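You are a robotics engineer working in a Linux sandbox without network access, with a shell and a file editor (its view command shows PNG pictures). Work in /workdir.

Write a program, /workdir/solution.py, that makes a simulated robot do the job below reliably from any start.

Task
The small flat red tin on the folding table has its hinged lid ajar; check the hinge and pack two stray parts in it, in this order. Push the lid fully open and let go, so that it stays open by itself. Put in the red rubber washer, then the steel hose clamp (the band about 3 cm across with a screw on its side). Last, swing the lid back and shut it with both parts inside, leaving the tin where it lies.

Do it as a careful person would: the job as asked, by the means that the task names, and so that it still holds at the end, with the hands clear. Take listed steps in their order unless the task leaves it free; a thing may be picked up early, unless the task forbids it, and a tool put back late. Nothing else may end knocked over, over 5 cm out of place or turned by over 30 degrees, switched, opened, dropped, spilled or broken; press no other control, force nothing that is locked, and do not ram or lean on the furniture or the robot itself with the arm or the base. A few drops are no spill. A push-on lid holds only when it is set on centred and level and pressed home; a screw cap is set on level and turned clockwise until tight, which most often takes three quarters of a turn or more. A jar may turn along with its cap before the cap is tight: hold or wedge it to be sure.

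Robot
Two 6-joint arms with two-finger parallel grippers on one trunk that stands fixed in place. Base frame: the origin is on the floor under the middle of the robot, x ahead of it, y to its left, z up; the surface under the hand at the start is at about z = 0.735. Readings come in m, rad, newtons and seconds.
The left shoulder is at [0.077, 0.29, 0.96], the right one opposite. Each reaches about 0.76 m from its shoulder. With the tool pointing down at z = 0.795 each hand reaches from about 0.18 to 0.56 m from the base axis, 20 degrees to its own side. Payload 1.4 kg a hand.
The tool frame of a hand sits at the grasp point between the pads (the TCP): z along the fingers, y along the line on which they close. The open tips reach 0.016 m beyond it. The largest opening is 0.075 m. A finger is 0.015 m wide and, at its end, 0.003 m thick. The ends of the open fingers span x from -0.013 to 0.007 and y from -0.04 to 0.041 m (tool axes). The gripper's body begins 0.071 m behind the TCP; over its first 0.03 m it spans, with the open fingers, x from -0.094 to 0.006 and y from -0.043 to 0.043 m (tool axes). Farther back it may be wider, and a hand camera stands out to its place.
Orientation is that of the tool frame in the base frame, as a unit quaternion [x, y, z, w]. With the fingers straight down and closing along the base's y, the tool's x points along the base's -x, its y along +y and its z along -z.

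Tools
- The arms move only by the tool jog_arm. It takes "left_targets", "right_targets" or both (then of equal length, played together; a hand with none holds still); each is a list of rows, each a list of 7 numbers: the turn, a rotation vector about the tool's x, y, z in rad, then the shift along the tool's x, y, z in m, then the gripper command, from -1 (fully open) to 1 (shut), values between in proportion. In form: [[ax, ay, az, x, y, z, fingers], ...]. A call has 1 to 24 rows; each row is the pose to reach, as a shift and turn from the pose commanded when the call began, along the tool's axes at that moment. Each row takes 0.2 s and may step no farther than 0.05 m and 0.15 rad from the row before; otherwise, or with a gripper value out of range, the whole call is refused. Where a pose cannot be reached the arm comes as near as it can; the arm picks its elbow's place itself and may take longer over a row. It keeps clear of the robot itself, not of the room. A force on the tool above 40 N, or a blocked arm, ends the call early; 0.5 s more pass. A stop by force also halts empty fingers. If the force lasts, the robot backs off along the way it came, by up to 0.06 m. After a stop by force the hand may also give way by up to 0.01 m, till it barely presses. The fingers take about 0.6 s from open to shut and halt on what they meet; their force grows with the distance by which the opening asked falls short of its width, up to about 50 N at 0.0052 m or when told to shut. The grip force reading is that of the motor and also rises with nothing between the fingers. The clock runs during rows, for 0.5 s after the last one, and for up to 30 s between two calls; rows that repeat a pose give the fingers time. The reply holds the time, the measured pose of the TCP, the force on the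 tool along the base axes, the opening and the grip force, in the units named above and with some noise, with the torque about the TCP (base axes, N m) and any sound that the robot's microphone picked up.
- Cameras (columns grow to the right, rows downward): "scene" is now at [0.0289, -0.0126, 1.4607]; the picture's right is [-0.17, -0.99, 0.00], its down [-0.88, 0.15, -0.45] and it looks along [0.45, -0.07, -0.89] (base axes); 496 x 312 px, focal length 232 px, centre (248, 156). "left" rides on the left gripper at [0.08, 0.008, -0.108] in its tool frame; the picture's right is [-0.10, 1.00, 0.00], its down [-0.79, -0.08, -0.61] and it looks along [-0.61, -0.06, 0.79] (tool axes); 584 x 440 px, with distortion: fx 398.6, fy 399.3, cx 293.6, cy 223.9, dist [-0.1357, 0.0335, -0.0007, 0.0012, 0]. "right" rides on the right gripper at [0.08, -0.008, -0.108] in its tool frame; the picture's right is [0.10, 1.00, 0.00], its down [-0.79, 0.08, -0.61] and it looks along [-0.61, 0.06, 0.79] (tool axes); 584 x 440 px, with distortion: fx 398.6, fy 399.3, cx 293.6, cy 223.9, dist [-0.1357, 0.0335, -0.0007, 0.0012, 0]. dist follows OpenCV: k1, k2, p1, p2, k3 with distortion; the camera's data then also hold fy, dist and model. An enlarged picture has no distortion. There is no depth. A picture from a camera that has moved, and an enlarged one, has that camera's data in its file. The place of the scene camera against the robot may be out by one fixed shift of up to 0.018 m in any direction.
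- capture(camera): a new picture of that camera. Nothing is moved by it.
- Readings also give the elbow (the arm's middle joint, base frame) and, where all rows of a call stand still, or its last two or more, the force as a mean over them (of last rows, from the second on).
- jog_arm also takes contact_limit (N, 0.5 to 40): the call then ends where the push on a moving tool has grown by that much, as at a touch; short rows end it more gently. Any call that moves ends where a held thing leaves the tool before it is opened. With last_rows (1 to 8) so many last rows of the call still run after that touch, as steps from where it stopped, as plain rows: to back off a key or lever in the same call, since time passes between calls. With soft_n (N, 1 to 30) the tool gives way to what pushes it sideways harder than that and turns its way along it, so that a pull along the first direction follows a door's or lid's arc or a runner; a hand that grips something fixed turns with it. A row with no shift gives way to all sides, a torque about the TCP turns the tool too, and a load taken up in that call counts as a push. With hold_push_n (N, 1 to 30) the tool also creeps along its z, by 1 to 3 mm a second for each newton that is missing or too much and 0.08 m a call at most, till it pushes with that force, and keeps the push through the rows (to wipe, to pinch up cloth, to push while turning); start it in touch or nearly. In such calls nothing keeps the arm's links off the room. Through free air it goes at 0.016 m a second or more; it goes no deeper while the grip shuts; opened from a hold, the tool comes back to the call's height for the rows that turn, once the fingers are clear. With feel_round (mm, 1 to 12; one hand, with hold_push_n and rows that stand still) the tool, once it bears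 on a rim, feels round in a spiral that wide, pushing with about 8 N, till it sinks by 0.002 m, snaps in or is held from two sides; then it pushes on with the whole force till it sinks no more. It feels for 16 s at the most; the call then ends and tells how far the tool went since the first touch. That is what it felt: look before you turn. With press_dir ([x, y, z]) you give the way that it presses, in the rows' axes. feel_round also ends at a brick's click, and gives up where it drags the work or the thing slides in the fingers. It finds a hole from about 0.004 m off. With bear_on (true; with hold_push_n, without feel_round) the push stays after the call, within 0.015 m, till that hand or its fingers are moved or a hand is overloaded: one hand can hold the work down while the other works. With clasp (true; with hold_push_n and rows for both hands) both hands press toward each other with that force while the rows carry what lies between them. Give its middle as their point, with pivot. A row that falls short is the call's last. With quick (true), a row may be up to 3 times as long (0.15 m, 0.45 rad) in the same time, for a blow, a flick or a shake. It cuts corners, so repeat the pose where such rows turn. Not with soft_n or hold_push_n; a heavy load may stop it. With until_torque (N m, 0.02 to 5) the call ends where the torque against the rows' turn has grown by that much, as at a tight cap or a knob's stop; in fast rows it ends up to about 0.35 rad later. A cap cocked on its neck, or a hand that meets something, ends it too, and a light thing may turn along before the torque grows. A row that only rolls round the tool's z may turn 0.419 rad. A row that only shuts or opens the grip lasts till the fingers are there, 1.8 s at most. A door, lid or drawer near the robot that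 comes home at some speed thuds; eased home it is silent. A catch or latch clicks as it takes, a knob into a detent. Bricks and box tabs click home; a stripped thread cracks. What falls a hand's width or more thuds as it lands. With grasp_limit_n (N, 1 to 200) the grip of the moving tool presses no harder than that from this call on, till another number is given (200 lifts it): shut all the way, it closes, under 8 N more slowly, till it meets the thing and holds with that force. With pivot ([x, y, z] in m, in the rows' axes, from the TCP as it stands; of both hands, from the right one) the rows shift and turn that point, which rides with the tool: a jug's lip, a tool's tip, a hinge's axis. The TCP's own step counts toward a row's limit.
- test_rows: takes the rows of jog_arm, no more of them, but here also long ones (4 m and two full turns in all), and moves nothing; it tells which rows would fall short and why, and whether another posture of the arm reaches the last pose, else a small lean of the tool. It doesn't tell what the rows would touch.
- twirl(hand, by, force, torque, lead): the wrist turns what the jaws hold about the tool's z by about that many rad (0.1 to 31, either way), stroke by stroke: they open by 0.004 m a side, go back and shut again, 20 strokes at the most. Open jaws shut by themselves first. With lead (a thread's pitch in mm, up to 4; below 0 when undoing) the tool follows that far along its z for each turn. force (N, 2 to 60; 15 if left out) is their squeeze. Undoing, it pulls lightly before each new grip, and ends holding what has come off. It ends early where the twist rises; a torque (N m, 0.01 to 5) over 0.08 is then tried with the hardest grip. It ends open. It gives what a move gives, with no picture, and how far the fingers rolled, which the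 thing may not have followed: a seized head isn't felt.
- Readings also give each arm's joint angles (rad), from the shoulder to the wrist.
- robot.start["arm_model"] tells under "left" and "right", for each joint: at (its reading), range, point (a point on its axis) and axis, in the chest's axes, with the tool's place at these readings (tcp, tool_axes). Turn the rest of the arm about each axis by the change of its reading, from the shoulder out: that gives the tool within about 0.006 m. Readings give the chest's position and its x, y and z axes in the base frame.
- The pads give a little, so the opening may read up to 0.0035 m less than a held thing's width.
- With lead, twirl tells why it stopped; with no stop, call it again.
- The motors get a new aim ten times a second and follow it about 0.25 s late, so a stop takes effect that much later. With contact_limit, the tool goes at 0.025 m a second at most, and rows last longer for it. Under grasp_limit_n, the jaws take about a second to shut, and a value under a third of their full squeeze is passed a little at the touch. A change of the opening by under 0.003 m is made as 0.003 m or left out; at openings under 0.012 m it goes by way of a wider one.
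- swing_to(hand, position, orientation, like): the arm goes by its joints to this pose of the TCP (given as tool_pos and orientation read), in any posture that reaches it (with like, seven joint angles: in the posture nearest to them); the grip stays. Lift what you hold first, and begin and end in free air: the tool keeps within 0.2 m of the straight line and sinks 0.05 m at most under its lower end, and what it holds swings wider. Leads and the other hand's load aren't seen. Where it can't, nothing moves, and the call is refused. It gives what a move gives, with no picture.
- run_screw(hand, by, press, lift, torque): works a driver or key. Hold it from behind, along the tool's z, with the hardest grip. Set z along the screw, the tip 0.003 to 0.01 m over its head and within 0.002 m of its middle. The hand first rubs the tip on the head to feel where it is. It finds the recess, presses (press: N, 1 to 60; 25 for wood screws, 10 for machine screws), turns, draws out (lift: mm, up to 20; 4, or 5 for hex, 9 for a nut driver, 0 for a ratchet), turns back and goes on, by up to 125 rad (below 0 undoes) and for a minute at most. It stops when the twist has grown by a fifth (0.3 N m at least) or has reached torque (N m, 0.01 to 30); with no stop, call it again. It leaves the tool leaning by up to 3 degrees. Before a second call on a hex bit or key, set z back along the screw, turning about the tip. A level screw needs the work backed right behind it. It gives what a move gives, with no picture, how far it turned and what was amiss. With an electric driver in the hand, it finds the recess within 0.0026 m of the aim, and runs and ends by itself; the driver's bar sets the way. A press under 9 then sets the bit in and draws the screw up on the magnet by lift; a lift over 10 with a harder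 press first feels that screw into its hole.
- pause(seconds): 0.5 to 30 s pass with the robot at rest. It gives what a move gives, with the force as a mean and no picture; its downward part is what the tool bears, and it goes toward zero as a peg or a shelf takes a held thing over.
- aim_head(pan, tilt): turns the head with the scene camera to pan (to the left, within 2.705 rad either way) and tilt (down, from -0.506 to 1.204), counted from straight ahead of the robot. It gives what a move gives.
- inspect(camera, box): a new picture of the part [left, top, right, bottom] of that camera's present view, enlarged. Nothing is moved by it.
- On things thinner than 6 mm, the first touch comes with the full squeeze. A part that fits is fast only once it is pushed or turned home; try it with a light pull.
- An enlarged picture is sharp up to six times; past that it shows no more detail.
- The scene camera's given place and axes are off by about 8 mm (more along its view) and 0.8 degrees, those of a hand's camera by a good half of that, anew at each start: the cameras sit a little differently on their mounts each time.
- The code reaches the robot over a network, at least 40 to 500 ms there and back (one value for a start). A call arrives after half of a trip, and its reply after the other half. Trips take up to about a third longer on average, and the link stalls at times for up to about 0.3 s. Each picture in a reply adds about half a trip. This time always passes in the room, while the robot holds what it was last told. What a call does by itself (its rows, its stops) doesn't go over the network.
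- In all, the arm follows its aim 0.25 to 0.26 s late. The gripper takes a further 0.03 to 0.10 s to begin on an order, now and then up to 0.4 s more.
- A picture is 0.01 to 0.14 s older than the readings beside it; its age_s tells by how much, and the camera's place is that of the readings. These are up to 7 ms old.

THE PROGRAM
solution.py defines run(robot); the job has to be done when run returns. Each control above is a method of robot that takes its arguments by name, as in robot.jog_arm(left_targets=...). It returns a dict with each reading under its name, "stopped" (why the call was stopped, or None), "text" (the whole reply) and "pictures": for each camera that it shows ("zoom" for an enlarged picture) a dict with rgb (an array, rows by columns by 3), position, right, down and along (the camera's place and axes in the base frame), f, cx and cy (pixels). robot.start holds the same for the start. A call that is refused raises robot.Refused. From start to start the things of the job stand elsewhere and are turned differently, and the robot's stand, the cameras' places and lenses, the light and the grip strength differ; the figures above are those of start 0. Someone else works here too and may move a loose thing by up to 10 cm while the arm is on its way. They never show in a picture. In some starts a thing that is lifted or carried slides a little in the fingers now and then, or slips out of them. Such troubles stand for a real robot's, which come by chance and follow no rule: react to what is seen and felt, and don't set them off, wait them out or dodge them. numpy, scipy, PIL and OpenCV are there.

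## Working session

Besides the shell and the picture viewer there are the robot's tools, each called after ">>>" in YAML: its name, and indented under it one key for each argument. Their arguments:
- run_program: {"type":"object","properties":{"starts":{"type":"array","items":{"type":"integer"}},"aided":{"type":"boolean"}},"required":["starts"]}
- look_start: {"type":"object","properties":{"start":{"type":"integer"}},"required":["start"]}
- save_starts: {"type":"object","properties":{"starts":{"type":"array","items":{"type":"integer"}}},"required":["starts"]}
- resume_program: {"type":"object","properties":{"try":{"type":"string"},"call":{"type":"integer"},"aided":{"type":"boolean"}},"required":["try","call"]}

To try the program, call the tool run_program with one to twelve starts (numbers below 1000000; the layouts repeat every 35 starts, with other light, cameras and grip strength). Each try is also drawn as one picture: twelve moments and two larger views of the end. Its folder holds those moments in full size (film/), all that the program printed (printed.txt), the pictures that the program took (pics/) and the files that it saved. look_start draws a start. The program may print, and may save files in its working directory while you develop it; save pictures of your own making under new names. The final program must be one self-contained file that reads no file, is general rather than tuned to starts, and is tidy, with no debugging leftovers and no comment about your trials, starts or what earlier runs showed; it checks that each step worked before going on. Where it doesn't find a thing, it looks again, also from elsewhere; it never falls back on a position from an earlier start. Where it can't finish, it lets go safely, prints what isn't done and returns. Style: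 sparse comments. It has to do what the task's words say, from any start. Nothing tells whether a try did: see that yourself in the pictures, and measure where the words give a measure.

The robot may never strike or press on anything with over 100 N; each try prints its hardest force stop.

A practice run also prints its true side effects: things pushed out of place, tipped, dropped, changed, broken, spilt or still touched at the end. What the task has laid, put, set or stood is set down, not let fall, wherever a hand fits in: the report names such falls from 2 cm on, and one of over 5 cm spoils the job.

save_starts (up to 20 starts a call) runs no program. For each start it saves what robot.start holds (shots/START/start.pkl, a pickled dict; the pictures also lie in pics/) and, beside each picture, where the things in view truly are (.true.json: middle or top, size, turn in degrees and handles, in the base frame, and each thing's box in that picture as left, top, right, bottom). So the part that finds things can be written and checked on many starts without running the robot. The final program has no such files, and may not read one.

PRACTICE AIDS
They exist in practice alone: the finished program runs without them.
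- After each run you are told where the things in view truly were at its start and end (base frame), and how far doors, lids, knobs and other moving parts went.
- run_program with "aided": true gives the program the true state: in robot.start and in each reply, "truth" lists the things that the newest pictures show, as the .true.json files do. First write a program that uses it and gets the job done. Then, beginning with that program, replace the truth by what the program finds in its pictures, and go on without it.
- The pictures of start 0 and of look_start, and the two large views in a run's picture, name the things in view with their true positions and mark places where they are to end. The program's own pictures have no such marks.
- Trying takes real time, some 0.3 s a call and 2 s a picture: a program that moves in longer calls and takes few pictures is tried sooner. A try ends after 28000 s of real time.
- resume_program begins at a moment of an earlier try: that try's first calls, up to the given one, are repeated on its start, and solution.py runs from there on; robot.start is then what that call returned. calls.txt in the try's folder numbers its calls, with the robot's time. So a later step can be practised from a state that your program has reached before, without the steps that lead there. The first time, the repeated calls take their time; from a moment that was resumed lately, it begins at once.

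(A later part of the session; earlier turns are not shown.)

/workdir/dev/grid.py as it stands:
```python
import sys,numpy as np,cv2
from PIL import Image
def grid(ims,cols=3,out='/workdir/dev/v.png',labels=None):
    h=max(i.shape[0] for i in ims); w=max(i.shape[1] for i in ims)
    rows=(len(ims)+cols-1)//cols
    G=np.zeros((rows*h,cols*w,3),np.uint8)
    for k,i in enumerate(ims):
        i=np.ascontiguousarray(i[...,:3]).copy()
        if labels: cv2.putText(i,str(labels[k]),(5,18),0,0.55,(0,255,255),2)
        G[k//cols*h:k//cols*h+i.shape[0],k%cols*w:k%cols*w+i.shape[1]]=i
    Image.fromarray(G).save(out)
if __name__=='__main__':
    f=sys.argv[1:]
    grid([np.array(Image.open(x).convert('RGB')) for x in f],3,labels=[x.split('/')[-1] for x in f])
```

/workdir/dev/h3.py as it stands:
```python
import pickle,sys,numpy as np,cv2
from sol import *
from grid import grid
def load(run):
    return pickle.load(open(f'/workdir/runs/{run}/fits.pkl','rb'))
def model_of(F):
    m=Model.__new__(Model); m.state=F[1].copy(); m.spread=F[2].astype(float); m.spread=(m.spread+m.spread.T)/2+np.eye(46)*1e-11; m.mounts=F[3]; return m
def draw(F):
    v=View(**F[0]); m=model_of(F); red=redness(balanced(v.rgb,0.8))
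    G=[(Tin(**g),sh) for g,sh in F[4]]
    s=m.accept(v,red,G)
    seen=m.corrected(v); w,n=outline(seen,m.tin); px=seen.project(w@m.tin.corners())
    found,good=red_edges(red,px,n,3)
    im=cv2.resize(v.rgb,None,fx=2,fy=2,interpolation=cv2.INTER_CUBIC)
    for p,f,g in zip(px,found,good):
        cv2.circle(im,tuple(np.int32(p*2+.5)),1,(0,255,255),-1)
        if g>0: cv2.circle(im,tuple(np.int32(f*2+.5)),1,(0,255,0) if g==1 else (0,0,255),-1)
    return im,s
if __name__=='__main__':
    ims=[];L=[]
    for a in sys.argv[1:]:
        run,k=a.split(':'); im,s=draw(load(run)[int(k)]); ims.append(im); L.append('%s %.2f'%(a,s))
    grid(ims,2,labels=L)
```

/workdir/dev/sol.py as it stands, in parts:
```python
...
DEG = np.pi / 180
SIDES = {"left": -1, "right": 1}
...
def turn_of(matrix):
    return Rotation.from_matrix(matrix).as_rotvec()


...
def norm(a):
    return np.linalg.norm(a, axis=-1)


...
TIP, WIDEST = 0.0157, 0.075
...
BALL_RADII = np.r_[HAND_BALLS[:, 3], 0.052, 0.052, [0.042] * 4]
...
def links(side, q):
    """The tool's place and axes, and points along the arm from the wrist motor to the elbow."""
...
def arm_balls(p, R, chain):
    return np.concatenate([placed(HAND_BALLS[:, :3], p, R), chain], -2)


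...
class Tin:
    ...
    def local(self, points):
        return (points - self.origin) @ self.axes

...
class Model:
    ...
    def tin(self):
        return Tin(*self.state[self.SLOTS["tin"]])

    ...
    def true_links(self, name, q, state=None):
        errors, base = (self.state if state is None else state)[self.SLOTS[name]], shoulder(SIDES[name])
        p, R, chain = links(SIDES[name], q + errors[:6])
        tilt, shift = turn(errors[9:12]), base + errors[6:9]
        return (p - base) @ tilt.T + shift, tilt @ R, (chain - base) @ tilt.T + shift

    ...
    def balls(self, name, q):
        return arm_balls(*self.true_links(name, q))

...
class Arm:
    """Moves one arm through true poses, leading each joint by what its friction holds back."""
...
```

```bash
cd /workdir/dev; cat > h2.py <<'E'
import pickle,sys,numpy as np
np.set_printoptions(precision=0,suppress=True,linewidth=200)
from sol import *
def lead_of(m):
    side=SIDES[m['name']]; p,R,_=links(side,m['q']+np.vstack([np.zeros(6),np.eye(6)*1e-5]))
    J=np.c_[(p[1:]-p[0]),turn_of(R[1:]@R[0].T)]/1e-5
    return -J@np.r_[m['F'],m['T']]/Arm.STIFFNESS
f=lambda a:' '.join('%4.0f'%x for x in a)
if __name__=='__main__':
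  r,name=sys.argv[1:3]
  M=pickle.load(open(f'/workdir/runs/{r}/moves.pkl','rb'))
  for m in M:
    if m['name']!=name or not int(sys.argv[3])<=m['call']<=int(sys.argv[4]): continue
    P=np.vstack([m['q0'],m['path']])
    print(m['call'],'P' if m['pressing'] else ' ',m['who'][-3:][0][:6].ljust(6),'%2d'%(len(P)-1),'goal',f(np.clip((P[-1]-P[0])*1e3,-999,999)),'|err',f((m['q']-P[-1])*1e3),'|c-q',f((m['c']-m['q'])*1e3),'|JW',f(lead_of(m)*1e3),'q2 %.2f'%m['q'][2])
E
python h2.py 024_start16 right 95 165
```

```text
99   carry  24 goal  999  999 -896 -310  -72 -323 |err    2  -39   83  -48    3   -7 |c-q    1   11   -7    5   -4    3 |JW    0   12    8   15   -5   -1 q2 0.84
100   pack    2 goal    0   77  -79    5   -3    9 |err    2   15  -21   10    3   -3 |c-q   -1   -4    7   -5   -4    4 |JW   -4   -7  -13 -100    8   -6 q2 0.74
105   carry   3 goal   -1   69  -42  -31   -3    5 |err   -1   21  -30   21    3    1 |c-q   -2  -10    7   -5   -4    3 |JW    4    4   -3  -50  -14    1 q2 0.67
106   settle  1 goal    1  -21   30  -21   -3   -1 |err    0   22   -5  -13   -3   -0 |c-q    1  -11    7    5   -1   -1 |JW    2   28   34  215   -2   11 q2 0.69
107   settle  1 goal   -0  -22    5   13    3    0 |err   -1    7   -1   -4   -3   -1 |c-q    0  -11    7    5    4    2 |JW   -8    9   22  189   21    6 q2 0.70
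108   settle  1 goal    1   -7    1    4    3    1 |err    0    4   -0    9   -1   -1 |c-q    3  -11    7   -4    4    4 |JW    6   -6   -5  -24  -14    2 q2 0.70
109   settle  1 goal   -0   -4    0   -9    1    1 |err   -0   -1  -24   10    3    5 |c-q    2  -10    7   -5    1   -1 |JW    4   16   37  318  -19   19 q2 0.67
110   retrea  1 goal    0   -3   -6    9    0    0 |err   -1   -2    6    4   -3   -2 |c-q    2   -9   -7    1    3    1 |JW   -3  -15  -11  -38   12   -6 q2 0.67
111   retrea  6 goal   -5 -115   -9  117    1   -4 |err    0    5  -24   12    2   -3 |c-q   -3  -11    7   -5    2   -1 |JW   -4   16   32  265   12    9 q2 0.64
112   run    23 goal -999 -999  999  228   74  330 |err    1   -9   -1    4   -0    4 |c-q   -3   -2    7   -5    4    0 |JW   -3    3   18  100   20   -9 q2 1.65
120   carry  24 goal  999  999 -909 -314  -78 -334 |err   -3   -8   11   -3   -0   -6 |c-q    3   11   -4   -2   -4    2 |JW    0  -27  -45 -333   -3  -27 q2 0.75
121   pack    2 goal    5   46   -7  -39    1    8 |err   -2    4   -8    4    0    2 |c-q    3    7    1   -5   -1    2 |JW   -2   -4   -9  -69    7    1 q2 0.74
126   carry   3 goal    7   67  -31  -37    1    3 |err   -2    2    4   -7   -1    2 |c-q    3    9   -7    2    4    2 |JW    6  -22  -33 -234  -15   -8 q2 0.71
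127   settle  1 goal    2   -2   -4    7    1   -2 |err    3    6   -9   -3    0    1 |c-q    0   -9    2    5    4   -4 |JW    1    2    5   43   -2    4 q2 0.70
128   settle  1 goal   -3   -6    9    3   -0   -1 |err    2    3   17   -8    1   -1 |c-q   -3  -11   -7    5    1   -3 |JW    2    6   19  167    1   13 q2 0.72
129   settle  1 goal   -2   -3  -17    8   -1    1 |err   -1   -1  -28   18   -3    0 |c-q   -2  -10    7   -5   -1    1 |JW  -10  -23  -35 -259   25  -21 q2 0.68
130   settle  1 goal    1    1   28  -18    3   -0 |err   -0   -0   26  -15    4   -2 |c-q    1   -6   -7    5    0    2 |JW    1   19   39  312   -9   17 q2 0.73
131   retrea  1 goal    0   -4   -5    8    0    0 |err    1    1  -10    9    0    1 |c-q    0  -11    3   -4    0    2 |JW    2  -17  -17  -93   -2   -2 q2 0.72
132   retrea  5 goal   -7 -118    6  113   -1   -7 |err    2  -11   30  -16    1   -1 |c-q   -3    0   -7    5   -4   -3 |JW    0  -13   -9  -27    2   -6 q2 0.75
133   run    24 goal -999 -999  896  286   73  332 |err  -12   -7   -6    1  -10  -13 |c-q    3   -4    7   -5    4    4 |JW    0    7   21   95   -4   10 q2 1.64
142   carry  25 goal  999  860 -348 -769   -3   27 |err   -2   24  -11   15    0    8 |c-q    3  -11    7   -5   -4   -4 |JW   -4   15   38  233   12   -3 q2 1.29
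143   pack    1 goal    2   32  -14  -46   -0   -8 |err   -2  -10    8   -9   -2    2 |c-q    3   11   -7    4   -2   -4 |JW   -2   -5  -30 -211    3   -8 q2 1.28
147   carry   3 goal    2  102  -82  -10    2   -3 |err   -1    3   -3   -9    2    1 |c-q    3    8   -4    4    2   -4 |JW   -3  -15  -36 -231    7   -0 q2 1.20
148   settle  1 goal    1   -3    3    9   -2   -1 |err    1    2    7  -10    0   -3 |c-q    2  -11    0    5   -4   -1 |JW    4   -1   14  111  -10    0 q2 1.21
149   settle  1 goal   -1   -2   -7   10   -0    3 |err   -1    2  -11    7    0   -2 |c-q   -2  -11    4   -2   -4    4 |JW   -2   -8  -10  -43    1    0 q2 1.19
150   settle  1 goal    1   -2   11   -7   -0    2 |err    1    2   -6    0   -0   -1 |c-q    2  -11    7   -5   -4    4 |JW    1    6   15   90   -5    1 q2 1.19
151   settle  1 goal   -1   -2    6   -0    0    1 |err   -0    2    0   -2    0    3 |c-q   -2  -11    7   -3   -3    1 |JW    6    6   13   80  -14    8 q2 1.20
152 P carry   7 goal    0   53  -25   -4    0   -3 |err    0  -13   -8    1    0   -1 |c-q   -2   24   15    4   -1   -3 |JW    4   26    7  -38   -5    9 q2 1.17
155   step   27 goal -373 -144  135   85 -221 -694 |err    2    5   -6    8    7    2 |c-q   -3    6   -1   -3   -4   -4 |JW   -6  -11  -25 -152   10  -22 q2 1.30
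157   carry   2 goal   -9   27   24  -56  -11   -9 |err    1    3   -6   11   -0   -3 |c-q   -3    8    7   -5   -4   -1 |JW   -1    2   -8  -73    1  -13 q2 1.32
158   settle  1 goal   -1   -3    6  -11    0    3 |err   -0    1    3   -5   -2    4 |c-q   -3  -10    4   -0   -0    0 |JW    0    5   23  155  -13   24 q2 1.32
159   settle  1 goal    0   -1   -3    5    2   -4 |err    1    1    3   -5    4    1 |c-q   -1  -11   -7    5    0   -4 |JW   -4  -22  -27 -124    7  -17 q2 1.32
160   pack    2 goal   -1   12    3  -14   -4   -1 |err   -0   -4    5  -10   -6   -4 |c-q   -3   11    2    5    2   -0 |JW   -5    6   -3  -39   21  -10 q2 1.33
162   carry   5 goal  -30 -152   40  119   -8  -30 |err    0   13   -3   -1   -1    2 |c-q   -3  -11    7    5   -3   -4 |JW   -4    1   14  108    5   14 q2 1.37
163   check_ 21 goal -632 -799  279  700  262  717 |err  -11   -3   -4   -5   -8  -14 |c-q    3   -8    7   -0    4    4 |JW   -3    5   20   99   12    3 q2 1.65
```

```bash
cd /workdir/dev; cat > h4.py <<'E'
import pickle,sys,glob,numpy as np
np.set_printoptions(precision=2,suppress=True,linewidth=200)
from sol import *
D=[]
for r in sorted(glob.glob('/workdir/runs/02[2-4]_*')):
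    M=pickle.load(open(r+'/moves.pkl','rb'))
    for m in M:
        if 'settle' in m['who'] and len(m['path'])==1:
            side=SIDES[m['name']]; step=m['path'][0]-m['q0']; l0=m['c0']-m['q0']; l1=np.clip(l0+6*step,-Arm.FRICTION,Arm.FRICTION)
            e0=links(side,m['q0'])[0]-links(side,m['path'][0])[0]; e1=links(side,m['q'])[0]-links(side,m['path'][0])[0]
            D.append((m['q0'][2],step,l0,l1,m['q']-m['q0'],e0,e1))
q2,step,l0,l1,mv,e0,e1=[np.array(x) for x in zip(*D)]
print(len(q2))
for lo,hi in [(0,.8),(.8,1.),(1,1.3),(1.3,1.7),(1.7,3)]:
    k=(q2>lo)&(q2<=hi)
    print(lo,hi,k.sum(),'rms before',np.sqrt((e0[k]**2).mean(0))*1e3,'after',np.sqrt((e1[k]**2).mean(0))*1e3,'slope',(e0[k]*e1[k]).sum(0)/(e0[k]**2).sum(0))
for j in range(6):
    A=np.c_[step[:,j],(l1-l0)[:,j]]; c,res,*_=np.linalg.lstsq(A,mv[:,j],rcond=None)
    A2=np.c_[step,l1-l0]; c2=np.linalg.lstsq(A2,mv[:,j],rcond=None)[0]
    print(j,c,'rms step %.1f res %.1f'%(step[:,j].std()*1e3,np.sqrt(res[0]/len(A))*1e3),c2,'%.1f'%((A2@c2-mv[:,j]).std()*1e3))
E
python h4.py
```

```text
540
0 0.8 22 rms before [1.59 1.65 4.34] after [1.74 1.97 4.57] slope [-0.1  -0.53  0.22]
0.8 1.0 34 rms before [1.47 1.73 3.35] after [1.24 1.24 2.62] slope [-0.    0.11  0.48]
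1 1.3 104 rms before [1.73 1.19 2.43] after [1.45 0.97 2.05] slope [0.13 0.08 0.29]
1.3 1.7 208 rms before [1.75 1.53 2.24] after [1.4  1.1  1.88] slope [ 0.14 -0.04  0.39]
1.7 3 172 rms before [1.84 1.46 2.13] after [1.38 1.15 1.47] slope [0.1  0.01 0.3 ]
0 [0.89 0.31] rms step 2.1 res 1.5 [ 0.85 -0.02 -0.02 -0.01  0.09  0.03  0.34  0.01  0.01 -0.01 -0.04 -0.08] 1.4
1 [ 0.72 -0.15] rms step 5.2 res 3.8 [ 0.01  0.67 -0.08  0.02 -0.07 -0.05 -0.11 -0.13  0.03  0.07  0.15 -0.12] 3.6
2 [0.97 0.05] rms step 8.5 res 7.1 [ 0.25 -0.13  0.95 -0.03  0.01 -0.04 -0.17  0.19  0.11  0.37 -0.01 -0.03] 6.8
3 [1.04 0.06] rms step 7.0 res 6.5 [-0.03  0.15  0.01  1.02  0.12 -0.06  0.15  0.04 -0.1   0.05  0.07 -0.1 ] 6.3
4 [0.98 0.03] rms step 3.2 res 2.6 [ 0.04 -0.   -0.03 -0.04  0.98 -0.05  0.02  0.02 -0.01 -0.05  0.04 -0.04] 2.6
5 [0.94 0.06] rms step 3.4 res 3.0 [ 0.   -0.05 -0.02 -0.01  0.15  0.93 -0.12 -0.03 -0.03 -0.03 -0.03  0.08] 2.9
```

```bash
cd /workdir/dev; cat > h5.py <<'E'
import pickle,sys,glob,numpy as np
np.set_printoptions(precision=0,suppress=True,linewidth=220)
from sol import *
def gaps(name,Q,oq):
    other='left' if name=='right' else 'right'
    a=arm_balls(*links(SIDES[name],Q)); b=arm_balls(*links(SIDES[other],oq))
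    d=norm(a[:,:,None]-b)-BALL_RADII[:,None]-BALL_RADII
    return d.min((1,2)),[np.unravel_index(x.argmin(),x.shape) for x in d]
for r in sys.argv[1:]:
    M=pickle.load(open(f'/workdir/runs/{r}/moves.pkl','rb')); last={}
    for m in M:
        other='left' if m['name']=='right' else 'right'
        if other in last:
            g,w=gaps(m['name'],m['path'],last[other])
            if g.min()<(0.03 if len(sys.argv)>2 else 0.05) and len(g)>1: print(r[4:],m['call'],m['name'],m['who'][-2:],len(g),'min %.0f at %d'%(g.min()*1e3,g.argmin()+1),tuple(map(int,w[g.argmin()])),'end %.0f'%(g[-1]*1e3), g[-12:]*1e3 if len(sys.argv)==2 else '')
        last[m['name']]=m['q']
E
python h5.py 024_start36; python h5.py $(cd ../runs; ls -d 02[34]_* | grep -v start36)
```

```text
start36 48 left ['line_up', 'travel'] 23 min 17 at 18 (10, 21) end 67 [69. 57. 43. 32. 27. 17. 17. 19. 25. 35. 49. 67.]
start36 70 left ['line_up', 'travel'] 23 min 21 at 17 (10, 21) end 67 [67. 57. 45. 32. 28. 21. 21. 24. 28. 36. 51. 67.]
start36 91 left ['line_up', 'travel'] 24 min 46 at 20 (10, 21) end 79 [107.  96.  83.  74.  64.  56.  49.  46.  52.  55.  65.  79.]
start36 93 left ['go_in', 'glide'] 5 min 37 at 5 (0, 0) end 37 [75. 65. 56. 46. 37.]
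start36 99 left ['swing_lid', 'push_lid'] 44 min 38 at 1 (0, 0) end 106 [100. 101. 102. 103. 103. 104. 104. 105. 105. 106. 106. 106.]
start36 127 left ['line_up', 'travel'] 28 min 40 at 24 (17, 22) end 61 [85. 75. 69. 62. 58. 59. 46. 40. 42. 51. 63. 61.]
start36 151 left ['line_up', 'travel'] 28 min 44 at 24 (17, 22) end 68 [90. 80. 75. 66. 62. 63. 50. 44. 44. 52. 65. 68.]
start36 153 left ['go_in', 'glide'] 6 min 40 at 6 (10, 16) end 40 [64. 58. 52. 47. 43. 40.]
start36 159 left ['swing_lid', 'push_lid'] 46 min 40 at 4 (10, 16) end 104 [ 96.  97.  99. 100. 101. 102. 102. 103. 103. 104. 104. 104.]
start36 255 left ['swing_lid', 'push_lid'] 38 min 43 at 38 (0, 6) end 43 [53. 52. 50. 49. 48. 47. 46. 45. 44. 44. 43. 43.]
start36 256 left ['push_lid', 'glide'] 3 min 48 at 1 (0, 6) end 56 [48. 52. 56.]
start35 81 right ['swing_lid', 'push_lid'] 44 min 30 at 22 (16, 17) end 32 
```

```bash
cd /workdir/dev; ls ../runs/024_start36/film; python - <<'E'
import pickle,numpy as np
from sol import *
np.set_printoptions(precision=2,suppress=True,linewidth=220)
M=pickle.load(open('/workdir/runs/024_start36/moves.pkl','rb'))
for m in M:
    if m['call'] in (48,151):
        for q in m['path'][::3]: p,R,ch=links(-1,q); print(m['call'],q,p,ch[1],ch[-1])
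    if m['call'] in (44,45,46,145,146,147) and m['name']=='right': p,R,ch=links(1,m['q']); print(m['call'],'R',m['q'],p,ch[1],ch[-1])
E
grep -n 'inspect\|capture' ../runs/024_start36/calls.txt | sed -n 28,34p; ls ../runs/024_start36/pics | grep png | sed -n 22,50p | tr '\n' ' '
```

```text
00_0s.png
01_22s.png
02_49s.png
03_87s.png
04_113s.png
05_155s.png
06_203s.png
07_254s.png
08_334s.png
09_416s.png
10_518s.png
11_639s.png
44 R [0.58 0.98 1.26 1.09 1.34 1.8 ] [0.38 0.01 0.78] [ 0.45 -0.04  1.  ] [ 0.26 -0.17  1.11]
45 R [0.59 0.98 1.25 1.07 1.34 1.8 ] [0.39 0.01 0.78] [ 0.45 -0.04  1.  ] [ 0.26 -0.17  1.11]
46 R [0.58 1.   1.27 1.05 1.35 1.8 ] [0.38 0.01 0.77] [ 0.45 -0.04  0.99] [ 0.26 -0.17  1.1 ]
48 [-0.09  0.02  1.65  1.37  1.59 -0.03] [0.31 0.33 1.02] [0.33 0.32 1.26] [0.08 0.3  1.22]
48 [ 0.14  0.05  1.66  1.28  1.68 -0.1 ] [0.34 0.28 1.01] [0.34 0.26 1.25] [0.09 0.3  1.22]
48 [ 0.36  0.08  1.67  1.19  1.76 -0.16] [0.35 0.23 1.  ] [0.33 0.2  1.24] [0.1  0.29 1.22]
48 [ 0.6   0.11  1.68  1.1   1.85 -0.23] [0.35 0.17 1.  ] [0.31 0.13 1.23] [0.1  0.27 1.22]
48 [ 0.85  0.14  1.68  1.    1.95 -0.3 ] [0.34 0.09 0.99] [0.26 0.07 1.22] [0.1  0.26 1.22]
48 [ 1.11  0.18  1.69  0.9   2.05 -0.37] [0.3  0.02 0.99] [0.2  0.02 1.2 ] [0.09 0.24 1.22]
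48 [ 1.19  0.27  1.83  0.66  2.08 -0.4 ] [ 0.29 -0.01  0.93] [ 0.18 -0.01  1.14] [0.09 0.22 1.21]
48 [ 1.19  0.39  2.03  0.34  2.08 -0.4 ] [ 0.29 -0.01  0.85] [ 0.18 -0.    1.06] [0.1  0.19 1.2 ]
145 R [0.52 1.14 1.07 0.92 0.86 0.07] [0.4  0.02 0.78] [ 0.49 -0.05  0.97] [ 0.29 -0.17  1.07]
146 R [0.52 1.14 1.06 0.92 0.86 0.08] [0.4  0.02 0.78] [ 0.49 -0.06  0.98] [ 0.29 -0.17  1.07]
147 R [0.52 1.14 1.07 0.9  0.86 0.07] [0.4  0.02 0.78] [ 0.49 -0.05  0.97] [ 0.28 -0.17  1.07]
151 [-0.09  0.01  1.65  1.38  1.59 -0.04] [0.31 0.33 1.02] [0.33 0.32 1.26] [0.08 0.3  1.22]
151 [ 0.08  0.03  1.67  1.32  1.65 -0.18] [0.33 0.3  1.01] [0.34 0.28 1.25] [0.09 0.3  1.22]
151 [ 0.26  0.06  1.68  1.26  1.72 -0.33] [0.34 0.26 1.  ] [0.34 0.23 1.24] [0.09 0.29 1.22]
151 [ 0.44  0.08  1.7   1.2   1.78 -0.47] [0.35 0.22 1.  ] [0.33 0.18 1.23] [0.1  0.28 1.22]
151 [ 0.61  0.11  1.71  1.14  1.84 -0.61] [0.35 0.18 0.99] [0.31 0.13 1.22] [0.1  0.27 1.22]
151 [ 0.79  0.13  1.73  1.08  1.91 -0.76] [0.35 0.13 0.99] [0.28 0.08 1.21] [0.1  0.26 1.22]
151 [ 0.97  0.16  1.74  1.02  1.97 -0.9 ] [0.33 0.08 0.98] [0.24 0.04 1.2 ] [0.09 0.25 1.22]
151 [ 1.14  0.18  1.75  0.96  2.03 -1.04] [0.3  0.03 0.98] [0.19 0.01 1.19] [0.09 0.24 1.22]
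151 [ 1.14  0.3   1.93  0.66  2.03 -1.04] [0.31 0.02 0.9 ] [0.2  0.   1.11] [0.1  0.21 1.21]
151 [ 1.14  0.42  2.11  0.36  2.03 -1.04] [0.3  0.03 0.83] [0.19 0.01 1.03] [0.11 0.18 1.2 ]
58:58 121.5 s inspect
61:61 143.1 s capture
75:75 172.9 s inspect
76:76 173.6 s inspect
77:77 174.2 s inspect
78:78 174.9 s inspect
79:79 175.5 s inspect
043_zoom.png 044_zoom.png 045_zoom.png 050_right.png 068_zoom.png 069_zoom.png 071_zoom.png 072_zoom.png 073_zoom.png 074_zoom.png 078_right.png 095_zoom.png 097_zoom.png 098_zoom.png 099_zoom.png 100_zoom.png 101_zoom.png 105_right.png 116_left.png 132_zoom.png 134_scene.png 135_zoom.png 136_zoom.png 137_zoom.png 138_zoom.png 139_zoom.png 140_zoom.png 141_zoom.png 145_right.png 
```

View /workdir/runs/024_start36/film.png

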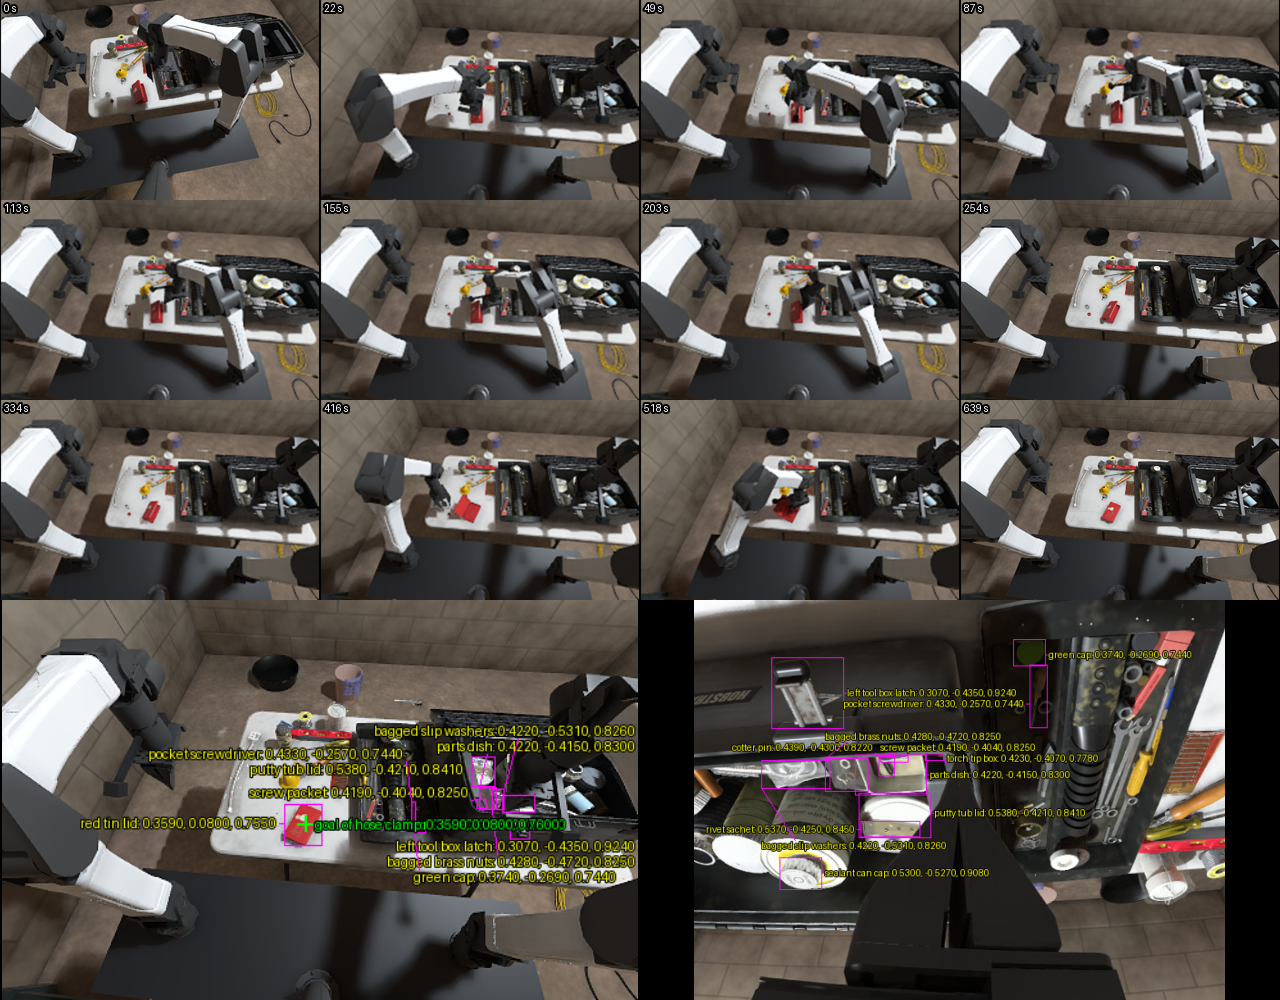

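```bash
cd /workdir/dev; cat > h6.py <<'E'
import pickle,sys,numpy as np
from sol import *
from h3 import load,model_of
np.set_printoptions(precision=1,suppress=True,linewidth=220)
run,a,b,k=sys.argv[1],*map(int,sys.argv[2:5])
F=load(run); 
if k<0:
    for i,f in enumerate(F): print(i,f[0]['camera'],np.round(f[1][42:]/[1,1,DEG,DEG],3).tolist())
    sys.exit()
m=model_of(F[k]); tin=m.tin
for mv in pickle.load(open(f'/workdir/runs/{run}/moves.pkl','rb')):
    if a<=mv['call']<=b:
        tip=lambda q:(lambda p,R,_:tin.local(p+TIP*R[:,2])*1e3)(*m.true_links(mv['name'],q))
        print(mv['call'],mv['name'][0],mv['who'][-2:],'from',tip(mv['q0']),'goal',tip(mv['path'][-1]),'got',tip(mv['q']),'F',np.array(mv['F'])@tin.axes)
E
python h6.py 024_start36 0 0 -1 | sed -n 14,34p
```

```text
13 scene [0.357, 0.058, 6.781, 43.881]
14 scene [0.356, 0.058, 6.728, 44.024]
15 right [0.356, 0.058, 6.745, 44.124]
16 scene [0.356, 0.057, 6.935, 44.175]
17 right [0.356, 0.058, 6.723, 43.73]
18 scene [0.355, 0.057, 6.945, 43.997]
19 right [0.356, 0.058, 6.689, 43.452]
20 left [0.355, 0.057, 6.27, 43.202]
21 scene [0.356, 0.058, 6.807, 43.59]
22 scene [0.356, 0.058, 6.807, 43.59]
23 scene [0.36, 0.093, 343.374, 40.833]
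24 right [0.359, 0.092, 343.358, 41.021]
25 scene [0.359, 0.091, 342.95, 40.942]
26 right [0.359, 0.09, 342.628, 40.622]
27 left [0.36, 0.089, 341.925, 40.424]
28 scene [0.361, 0.086, 342.367, 40.686]
29 left [0.36, 0.087, 342.24, 128.58]
30 left [0.355, 0.089, 342.49, 128.5]
31 scene [0.357, 0.089, 342.826, 129.739]
32 scene [0.359, 0.09, 340.658, 128.58]
33 left [0.359, 0.09, 340.686, 128.602]
```

```bash
cd /workdir/dev; python h6.py 024_start36 80 108 20; echo;  python h6.py 024_start36 140 165 27; cp ../runs/024_start36/film/06_203s.png /tmp/a.png; python grid.py ../runs/024_start36/pics/105_right.png ../runs/024_start36/pics/116_left.png ../runs/024_start36/pics/132_zoom.png
```

```text
82 r ['line_up', 'travel'] from [ -89.5 -383.8  270.8] goal [ 31.7 -70.3  71.7] got [ 27.3 -69.5  71. ] F [-8.9 -2.2  1.7]
84 r ['go_in', 'glide'] from [ 27.3 -69.5  71. ] goal [ 12.5 -32.3  30.4] got [  9.6 -31.8  28.5] F [-1.  -1.3  1.9]
85 r ['settle', 'glide'] from [  9.6 -31.8  28.5] goal [ 12.5 -32.3  30.4] got [ 10.2 -32.2  28.4] F [-5.1 -1.3  1.3]
86 r ['settle', 'glide'] from [ 10.2 -32.2  28.4] goal [ 12.5 -32.3  30.4] got [ 14.9 -31.3  29.4] F [ 4.3  2.  -2.6]
87 r ['settle', 'glide'] from [ 14.9 -31.3  29.4] goal [ 12.5 -32.3  30.4] got [ 12.4 -31.2  30.2] F [ 2.8  1.3 -1.7]
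88 r ['hold_tin', 'glide'] from [ 12.4 -31.2  30.2] goal [ 12.5 -32.3  25.4] got [ 13.3 -32.8  27. ] F [ 3.5  2.3 -1.1]
89 r ['g', 'press'] from [ 13.3 -32.8  27. ] goal [ 13.9 -40.4   0.5] got [ 10.3 -32.1  18. ] F [-2.  -0.4  6.9]
91 l ['line_up', 'travel'] from [-26.5 294.8 272.6] goal [-49.1 -24.   77.8] got [-44.4 -23.4  80. ] F [ 0.3 -2.6  1.4]
93 l ['go_in', 'glide'] from [-44.4 -23.4  80. ] goal [-14.3 -31.3  29.1] got [-13.1 -34.6  32.7] F [-1.5  3.   3.1]
94 l ['settle', 'glide'] from [-13.1 -34.6  32.7] goal [-14.3 -31.3  29.1] got [-13.1 -35.6  30.2] F [-1.   0.2  3.9]
95 l ['settle', 'glide'] from [-13.1 -35.6  30.2] goal [-14.3 -31.3  29.1] got [-13.2 -35.5  30.2] F [-0.1 -1.9  3.3]
96 l ['settle', 'glide'] from [-13.2 -35.5  30.2] goal [-14.3 -31.3  29.1] got [-13.3 -34.1  29.9] F [ 0.2 -3.4  1.6]
97 l ['settle', 'glide'] from [-13.3 -34.1  29.9] goal [-14.3 -31.3  29.1] got [-13.8 -33.7  29.4] F [ 0.3 -0.9  2.3]
99 l ['swing_lid', 'push_lid'] from [-13.8 -33.7  29.4] goal [-15.5  74.3  67. ] got [-18.3  88.1  67.5] F [ 0.8 -2.7 -1.2]
100 l ['push_lid', 'glide'] from [-18.3  88.1  67.5] goal [-15.4  62.6  77.9] got [-17.2  71.8  78.4] F [-0.4  3.9 -0.4]
101 l ['back_off', 'glide'] from [-17.2  71.8  78.4] goal [-49.4  79.5 128.3] got [-47.1  76.9 131.7] F [ 0.8  0.5 -2.9]
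102 l ['push_lid', 'travel'] from [-47.1  76.9 131.7] goal [-29.6 294.2 269.3] got [-29.7 294.2 269.8] F [-3.4  0.2 -1.4]
103 r ['back_off', 'glide'] from [ 10.3 -32.1  18. ] goal [ 10.3 -32.1  28. ] got [  5.1 -36.   18.8] F [ 0.4  0.6 -1.2]
104 r ['back_off', 'glide'] from [  5.1 -36.   18.8] goal [ 29.7 -71.2  69.2] got [ 30.1 -72.   70.7] F [ 5.   1.2 -1.6]
105 r ['park', 'travel'] from [ 30.1 -72.   70.7] goal [ -88.6 -381.7  268.5] got [ -87.9 -381.9  269. ] F [-0.1  1.  -1. ]

140 r ['line_up', 'travel'] from [  83.  -415.8  272.3] goal [ 69.7 -60.1  75.2] got [ 66.7 -60.5  76.6] F [-8.1 -5.1  1.4]
142 r ['go_in', 'glide'] from [ 66.7 -60.5  76.6] goal [ 43.6 -32.6  29.9] got [ 42.6 -36.1  25.5] F [ 0.6 -0.   1.6]
143 r ['settle', 'glide'] from [ 42.6 -36.1  25.5] goal [ 43.6 -32.6  29.9] got [ 40.8 -33.7  26.6] F [-6.9 -7.   2.2]
144 r ['settle', 'glide'] from [ 40.8 -33.7  26.6] goal [ 43.6 -32.6  29.9] got [ 41.6 -34.5  25.5] F [-0.3  0.1 -1.2]
145 r ['settle', 'glide'] from [ 41.6 -34.5  25.5] goal [ 43.6 -32.6  29.9] got [ 41.1 -33.9  26.8] F [-5.  -5.3 -0.7]
146 r ['settle', 'glide'] from [ 41.1 -33.9  26.8] goal [ 43.6 -32.6  29.9] got [ 44.5 -33.1  29.3] F [-3.6 -2.5 -0.9]
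147 r ['hold_tin', 'glide'] from [ 44.5 -33.1  29.3] goal [ 43.6 -32.6  24.9] got [ 43.8 -31.1  26.8] F [ 2.7  2.  -0.1]
148 r ['g', 'press'] from [ 43.8 -31.1  26.8] goal [ 46.6 -41.4  -0.4] got [ 44.9 -31.8  18.4] F [5.1 3.8 5.6]
151 l ['line_up', 'travel'] from [-140.5  223.2  270.4] goal [-21.1 -44.9  79.5] got [-23.4 -47.7  79.2] F [ 0.7 -1.   2.3]
153 l ['go_in', 'glide'] from [-23.4 -47.7  79.2] goal [  9.2 -32.9  28.6] got [  7.7 -32.1  29.8] F [-2.5  1.   1.4]
154 l ['settle', 'glide'] from [  7.7 -32.1  29.8] goal [  9.2 -32.9  28.6] got [ 12.5 -34.7  29.3] F [-1.3 -0.6  0.9]
155 l ['settle', 'glide'] from [ 12.5 -34.7  29.3] goal [  9.2 -32.9  28.6] got [  7.1 -31.9  26.6] F [-0.3  0.3  1.2]
156 l ['settle', 'glide'] from [  7.1 -31.9  26.6] goal [  9.2 -32.9  28.6] got [  7.8 -30.8  27.1] F [-0.1 -0.6 -3.2]
157 l ['settle', 'glide'] from [  7.8 -30.8  27.1] goal [  9.2 -32.9  28.6] got [ 10.6 -35.   29.8] F [ 0.7 -0.2 -2.2]
159 l ['swing_lid', 'push_lid'] from [ 10.6 -35.   29.8] goal [ 8.4 69.2 67.3] got [10.1 68.5 67.8] F [-0.1 -2.1  3.1]
160 l ['push_lid', 'glide'] from [10.1 68.5 67.8] goal [ 8.5 57.5 78.2] got [10.5 56.8 81.8] F [ 0.8 -0.2 -2. ]
161 l ['back_off', 'glide'] from [10.5 56.8 81.8] goal [-17.4  71.1 132.9] got [-13.4  70.3 137.4] F [ 1.  -1.6 -1.2]
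163 l ['push_lid', 'travel'] from [-13.4  70.3 137.4] goal [-141.9  222.6  269.9] got [-141.7  222.2  270.9] F [-2.1 -1.5 -2. ]
164 r ['back_off', 'glide'] from [ 44.9 -31.8  18.4] goal [ 44.9 -31.8  28.4] got [ 45.3 -32.4  25.6] F [ 0.9  1.1 -1.7]
165 r ['back_off', 'glide'] from [ 45.3 -32.4  25.6] goal [ 71.  -60.8  73.9] got [ 70.5 -59.6  78. ] F [-0.7  1.  -1.9]
```

View /workdir/dev/v.png

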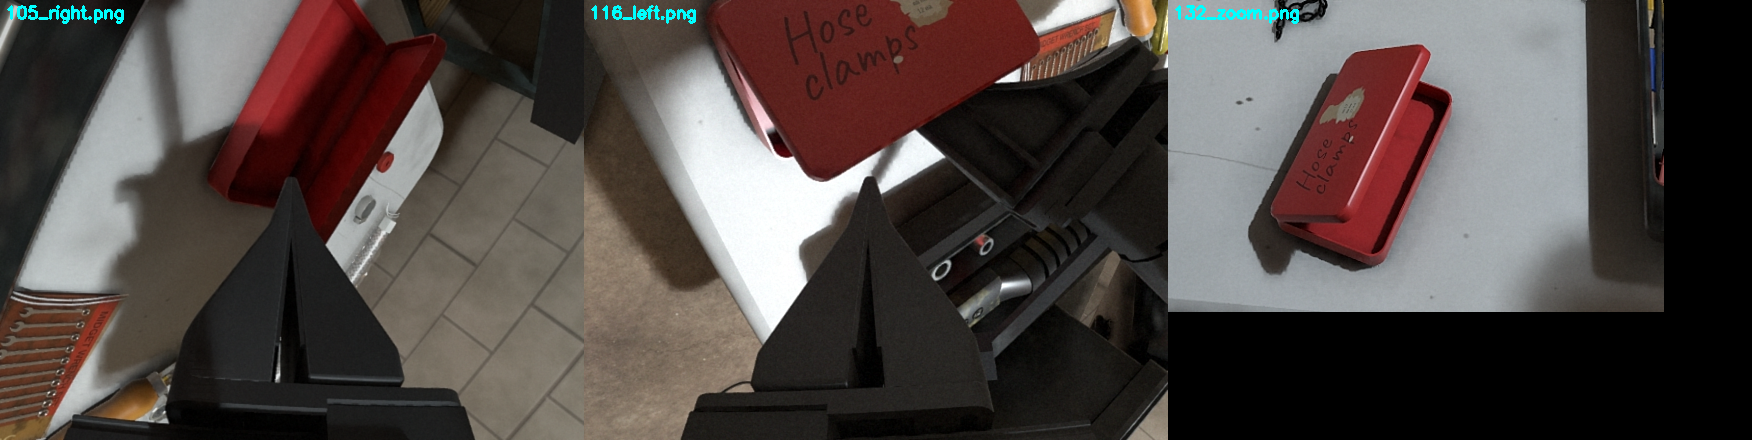

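```bash
cd /workdir/dev; cp -r src src_v3; cat > h5.py <<'E'
import pickle,sys,glob,numpy as np
np.set_printoptions(precision=0,suppress=True,linewidth=220)
from sol import *
from h3 import load,model_of
def gaps(a,b):
    d=norm(a[:,:,None]-b)-BALL_RADII[:,None]-BALL_RADII
    return d.min((1,2)),[tuple(map(int,np.unravel_index(x.argmin(),x.shape))) for x in d]
for r in sys.argv[1:]:
    M=pickle.load(open(f'/workdir/runs/{r}/moves.pkl','rb')); last={}; mod=model_of(load(r)[-1])
    for m in M:
        n=m['name']; o='left' if n=='right' else 'right'
        if o in last and len(m['path'])>1:
            g,w=gaps(arm_balls(*links(SIDES[n],m['path'])),arm_balls(*links(SIDES[o],last[o])))
            G,W=gaps(mod.balls(n,m['path']),mod.balls(o,last[o]))
            if min(g.min(),G.min())<float(__import__('os').environ.get('G',0.03)): 
                print(r[4:],m['call'],n[0],m['who'][-2:][0],len(g),'read %.0f at %d'%(g.min()*1e3,g.argmin()+1),w[g.argmin()],'true %.0f at %d'%(G.min()*1e3,G.argmin()+1),W[G.argmin()], (g[11:16]*1e3,G[11:16]*1e3) if m['call'] in (48,70) else '')
        last[n]=m['q']
E
G=0.045 python h5.py 024_start36; python h5.py $(cd ../runs; ls -d 02[34]_* | grep -v start36); cat off.py t3.py
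```

```text
start36 48 l line_up 23 read 17 at 18 (10, 21) true 5 at 19 (17, 21) (array([69., 57., 43., 32., 27.]), array([62., 48., 39., 26., 12.]))
start36 49 l retreat 14 read 52 at 1 (9, 20) true 44 at 1 (9, 19) 
start36 70 l line_up 23 read 21 at 17 (10, 21) true 7 at 19 (17, 21) (array([67., 57., 45., 32., 28.]), array([60., 48., 37., 26., 13.]))
start36 71 l retreat 14 read 52 at 1 (9, 20) true 44 at 1 (9, 19) 
start36 91 l line_up 24 read 46 at 20 (10, 21) true 37 at 19 (10, 21) 
start36 93 l go_in 5 read 37 at 5 (0, 0) true 17 at 5 (0, 0) 
start36 99 l swing_lid 44 read 38 at 1 (0, 0) true 19 at 1 (0, 0) 
start36 127 l line_up 28 read 40 at 24 (17, 22) true 28 at 24 (17, 22) 
start36 128 l retreat 24 read 52 at 1 (17, 22) true 37 at 1 (17, 22) 
start36 151 l line_up 28 read 44 at 24 (17, 22) true 31 at 24 (17, 22) 
start36 153 l go_in 6 read 40 at 6 (10, 16) true 28 at 6 (0, 0) 
start36 159 l swing_lid 46 read 40 at 4 (10, 16) true 28 at 1 (0, 0) 
start36 255 l swing_lid 38 read 43 at 38 (0, 6) true 42 at 38 (0, 6) 
start13 51 r go_in 6 read 36 at 6 (5, 6) true 30 at 6 (0, 0) 
start35 81 r swing_lid 44 read 30 at 22 (16, 17) true 31 at 24 (16, 17) 
import sys,pickle,json,glob,time; sys.path.insert(0,'/workdir/dev')
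from sol import *
np.set_printoptions(suppress=True,linewidth=200,precision=3)
def layout(s):
    st=pickle.load(open(f'/workdir/shots/{s}/start.pkl','rb')); T={}
    for f in glob.glob(f'/workdir/shots/{s}/pics/*.true.json'):
        j=json.load(open(f)); j=j if isinstance(j,list) else [v for v in j.values() if isinstance(v,list)][0]
        for t in j: T[t['name']]=t
    l=T['red tin lid']; t=T['hose clamp tin']; m=Model(st)
    m.state[42:]=[t['centre'][0],t['centre'][1],np.arctan2(-l['axis'][1],-l['axis'][0]),np.radians(l['now'])]
    return st,m,T
def desc(tin,name,row):
    if row is None: return '-'
    R=tin.axes.T@leaning(row); b=-R[:,2]
    return '%s %s lean%2.0f@%4.0f x@%4.0f'%(name[0],np.round(row[3:]*1e3).astype(int),np.degrees(np.arccos(b[2])),np.degrees(np.arctan2(b[1],b[0])),np.degrees(np.arctan2(R[1,0],R[0,0])))
class Prior:
    def __init__(s,tin): s.tin=tin; s.edge=tin.corners()[:60,1].min()-0.006
    def clearance(s,P):
        d=P[...,1]-s.edge; z=P[...,2]-TABLE-0.046
        return np.hypot(np.maximum(d,0),np.maximum(z,0))+np.minimum(np.maximum(d,z),0)
def parts_of(T):
    ps=new_parts()
    for p,n in zip(ps,['new washer','hose clamp']):
        if n not in T: return None
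        p.place=np.r_[T[n]['centre'][:2],TABLE]; p.facing=np.radians(T[n]['yaw'])
    return ps
def new_parts(): return [Part("washer", True, 0.0028, 0.0105, 0.0105, 0.006, 0.039), Part("hose clamp", False, 0.011, 0.012, 0.019, 0.009, 0.047)]
from data import *
for run in sys.argv[1:]:
    D=load(run); g,ps=ground_of(D); st,m,T=layout(int(run.split('start')[1])); tin=D[0][3]; m.state[42:]=[tin.x,tin.y,tin.yaw,tin.lid]; o=run
    for first,last in [(45,130),(130,55)]:
        m.state[45]=first*DEG; c,pn,pu,hn,h=LidPlan(m,g,[],last*DEG,np.random.default_rng(0)).best()
        o+=' | c%.1f P %s H %s'%(c,desc(m.tin,pn,pu),desc(m.tin,hn,h))
    print(o,flush=True)
```

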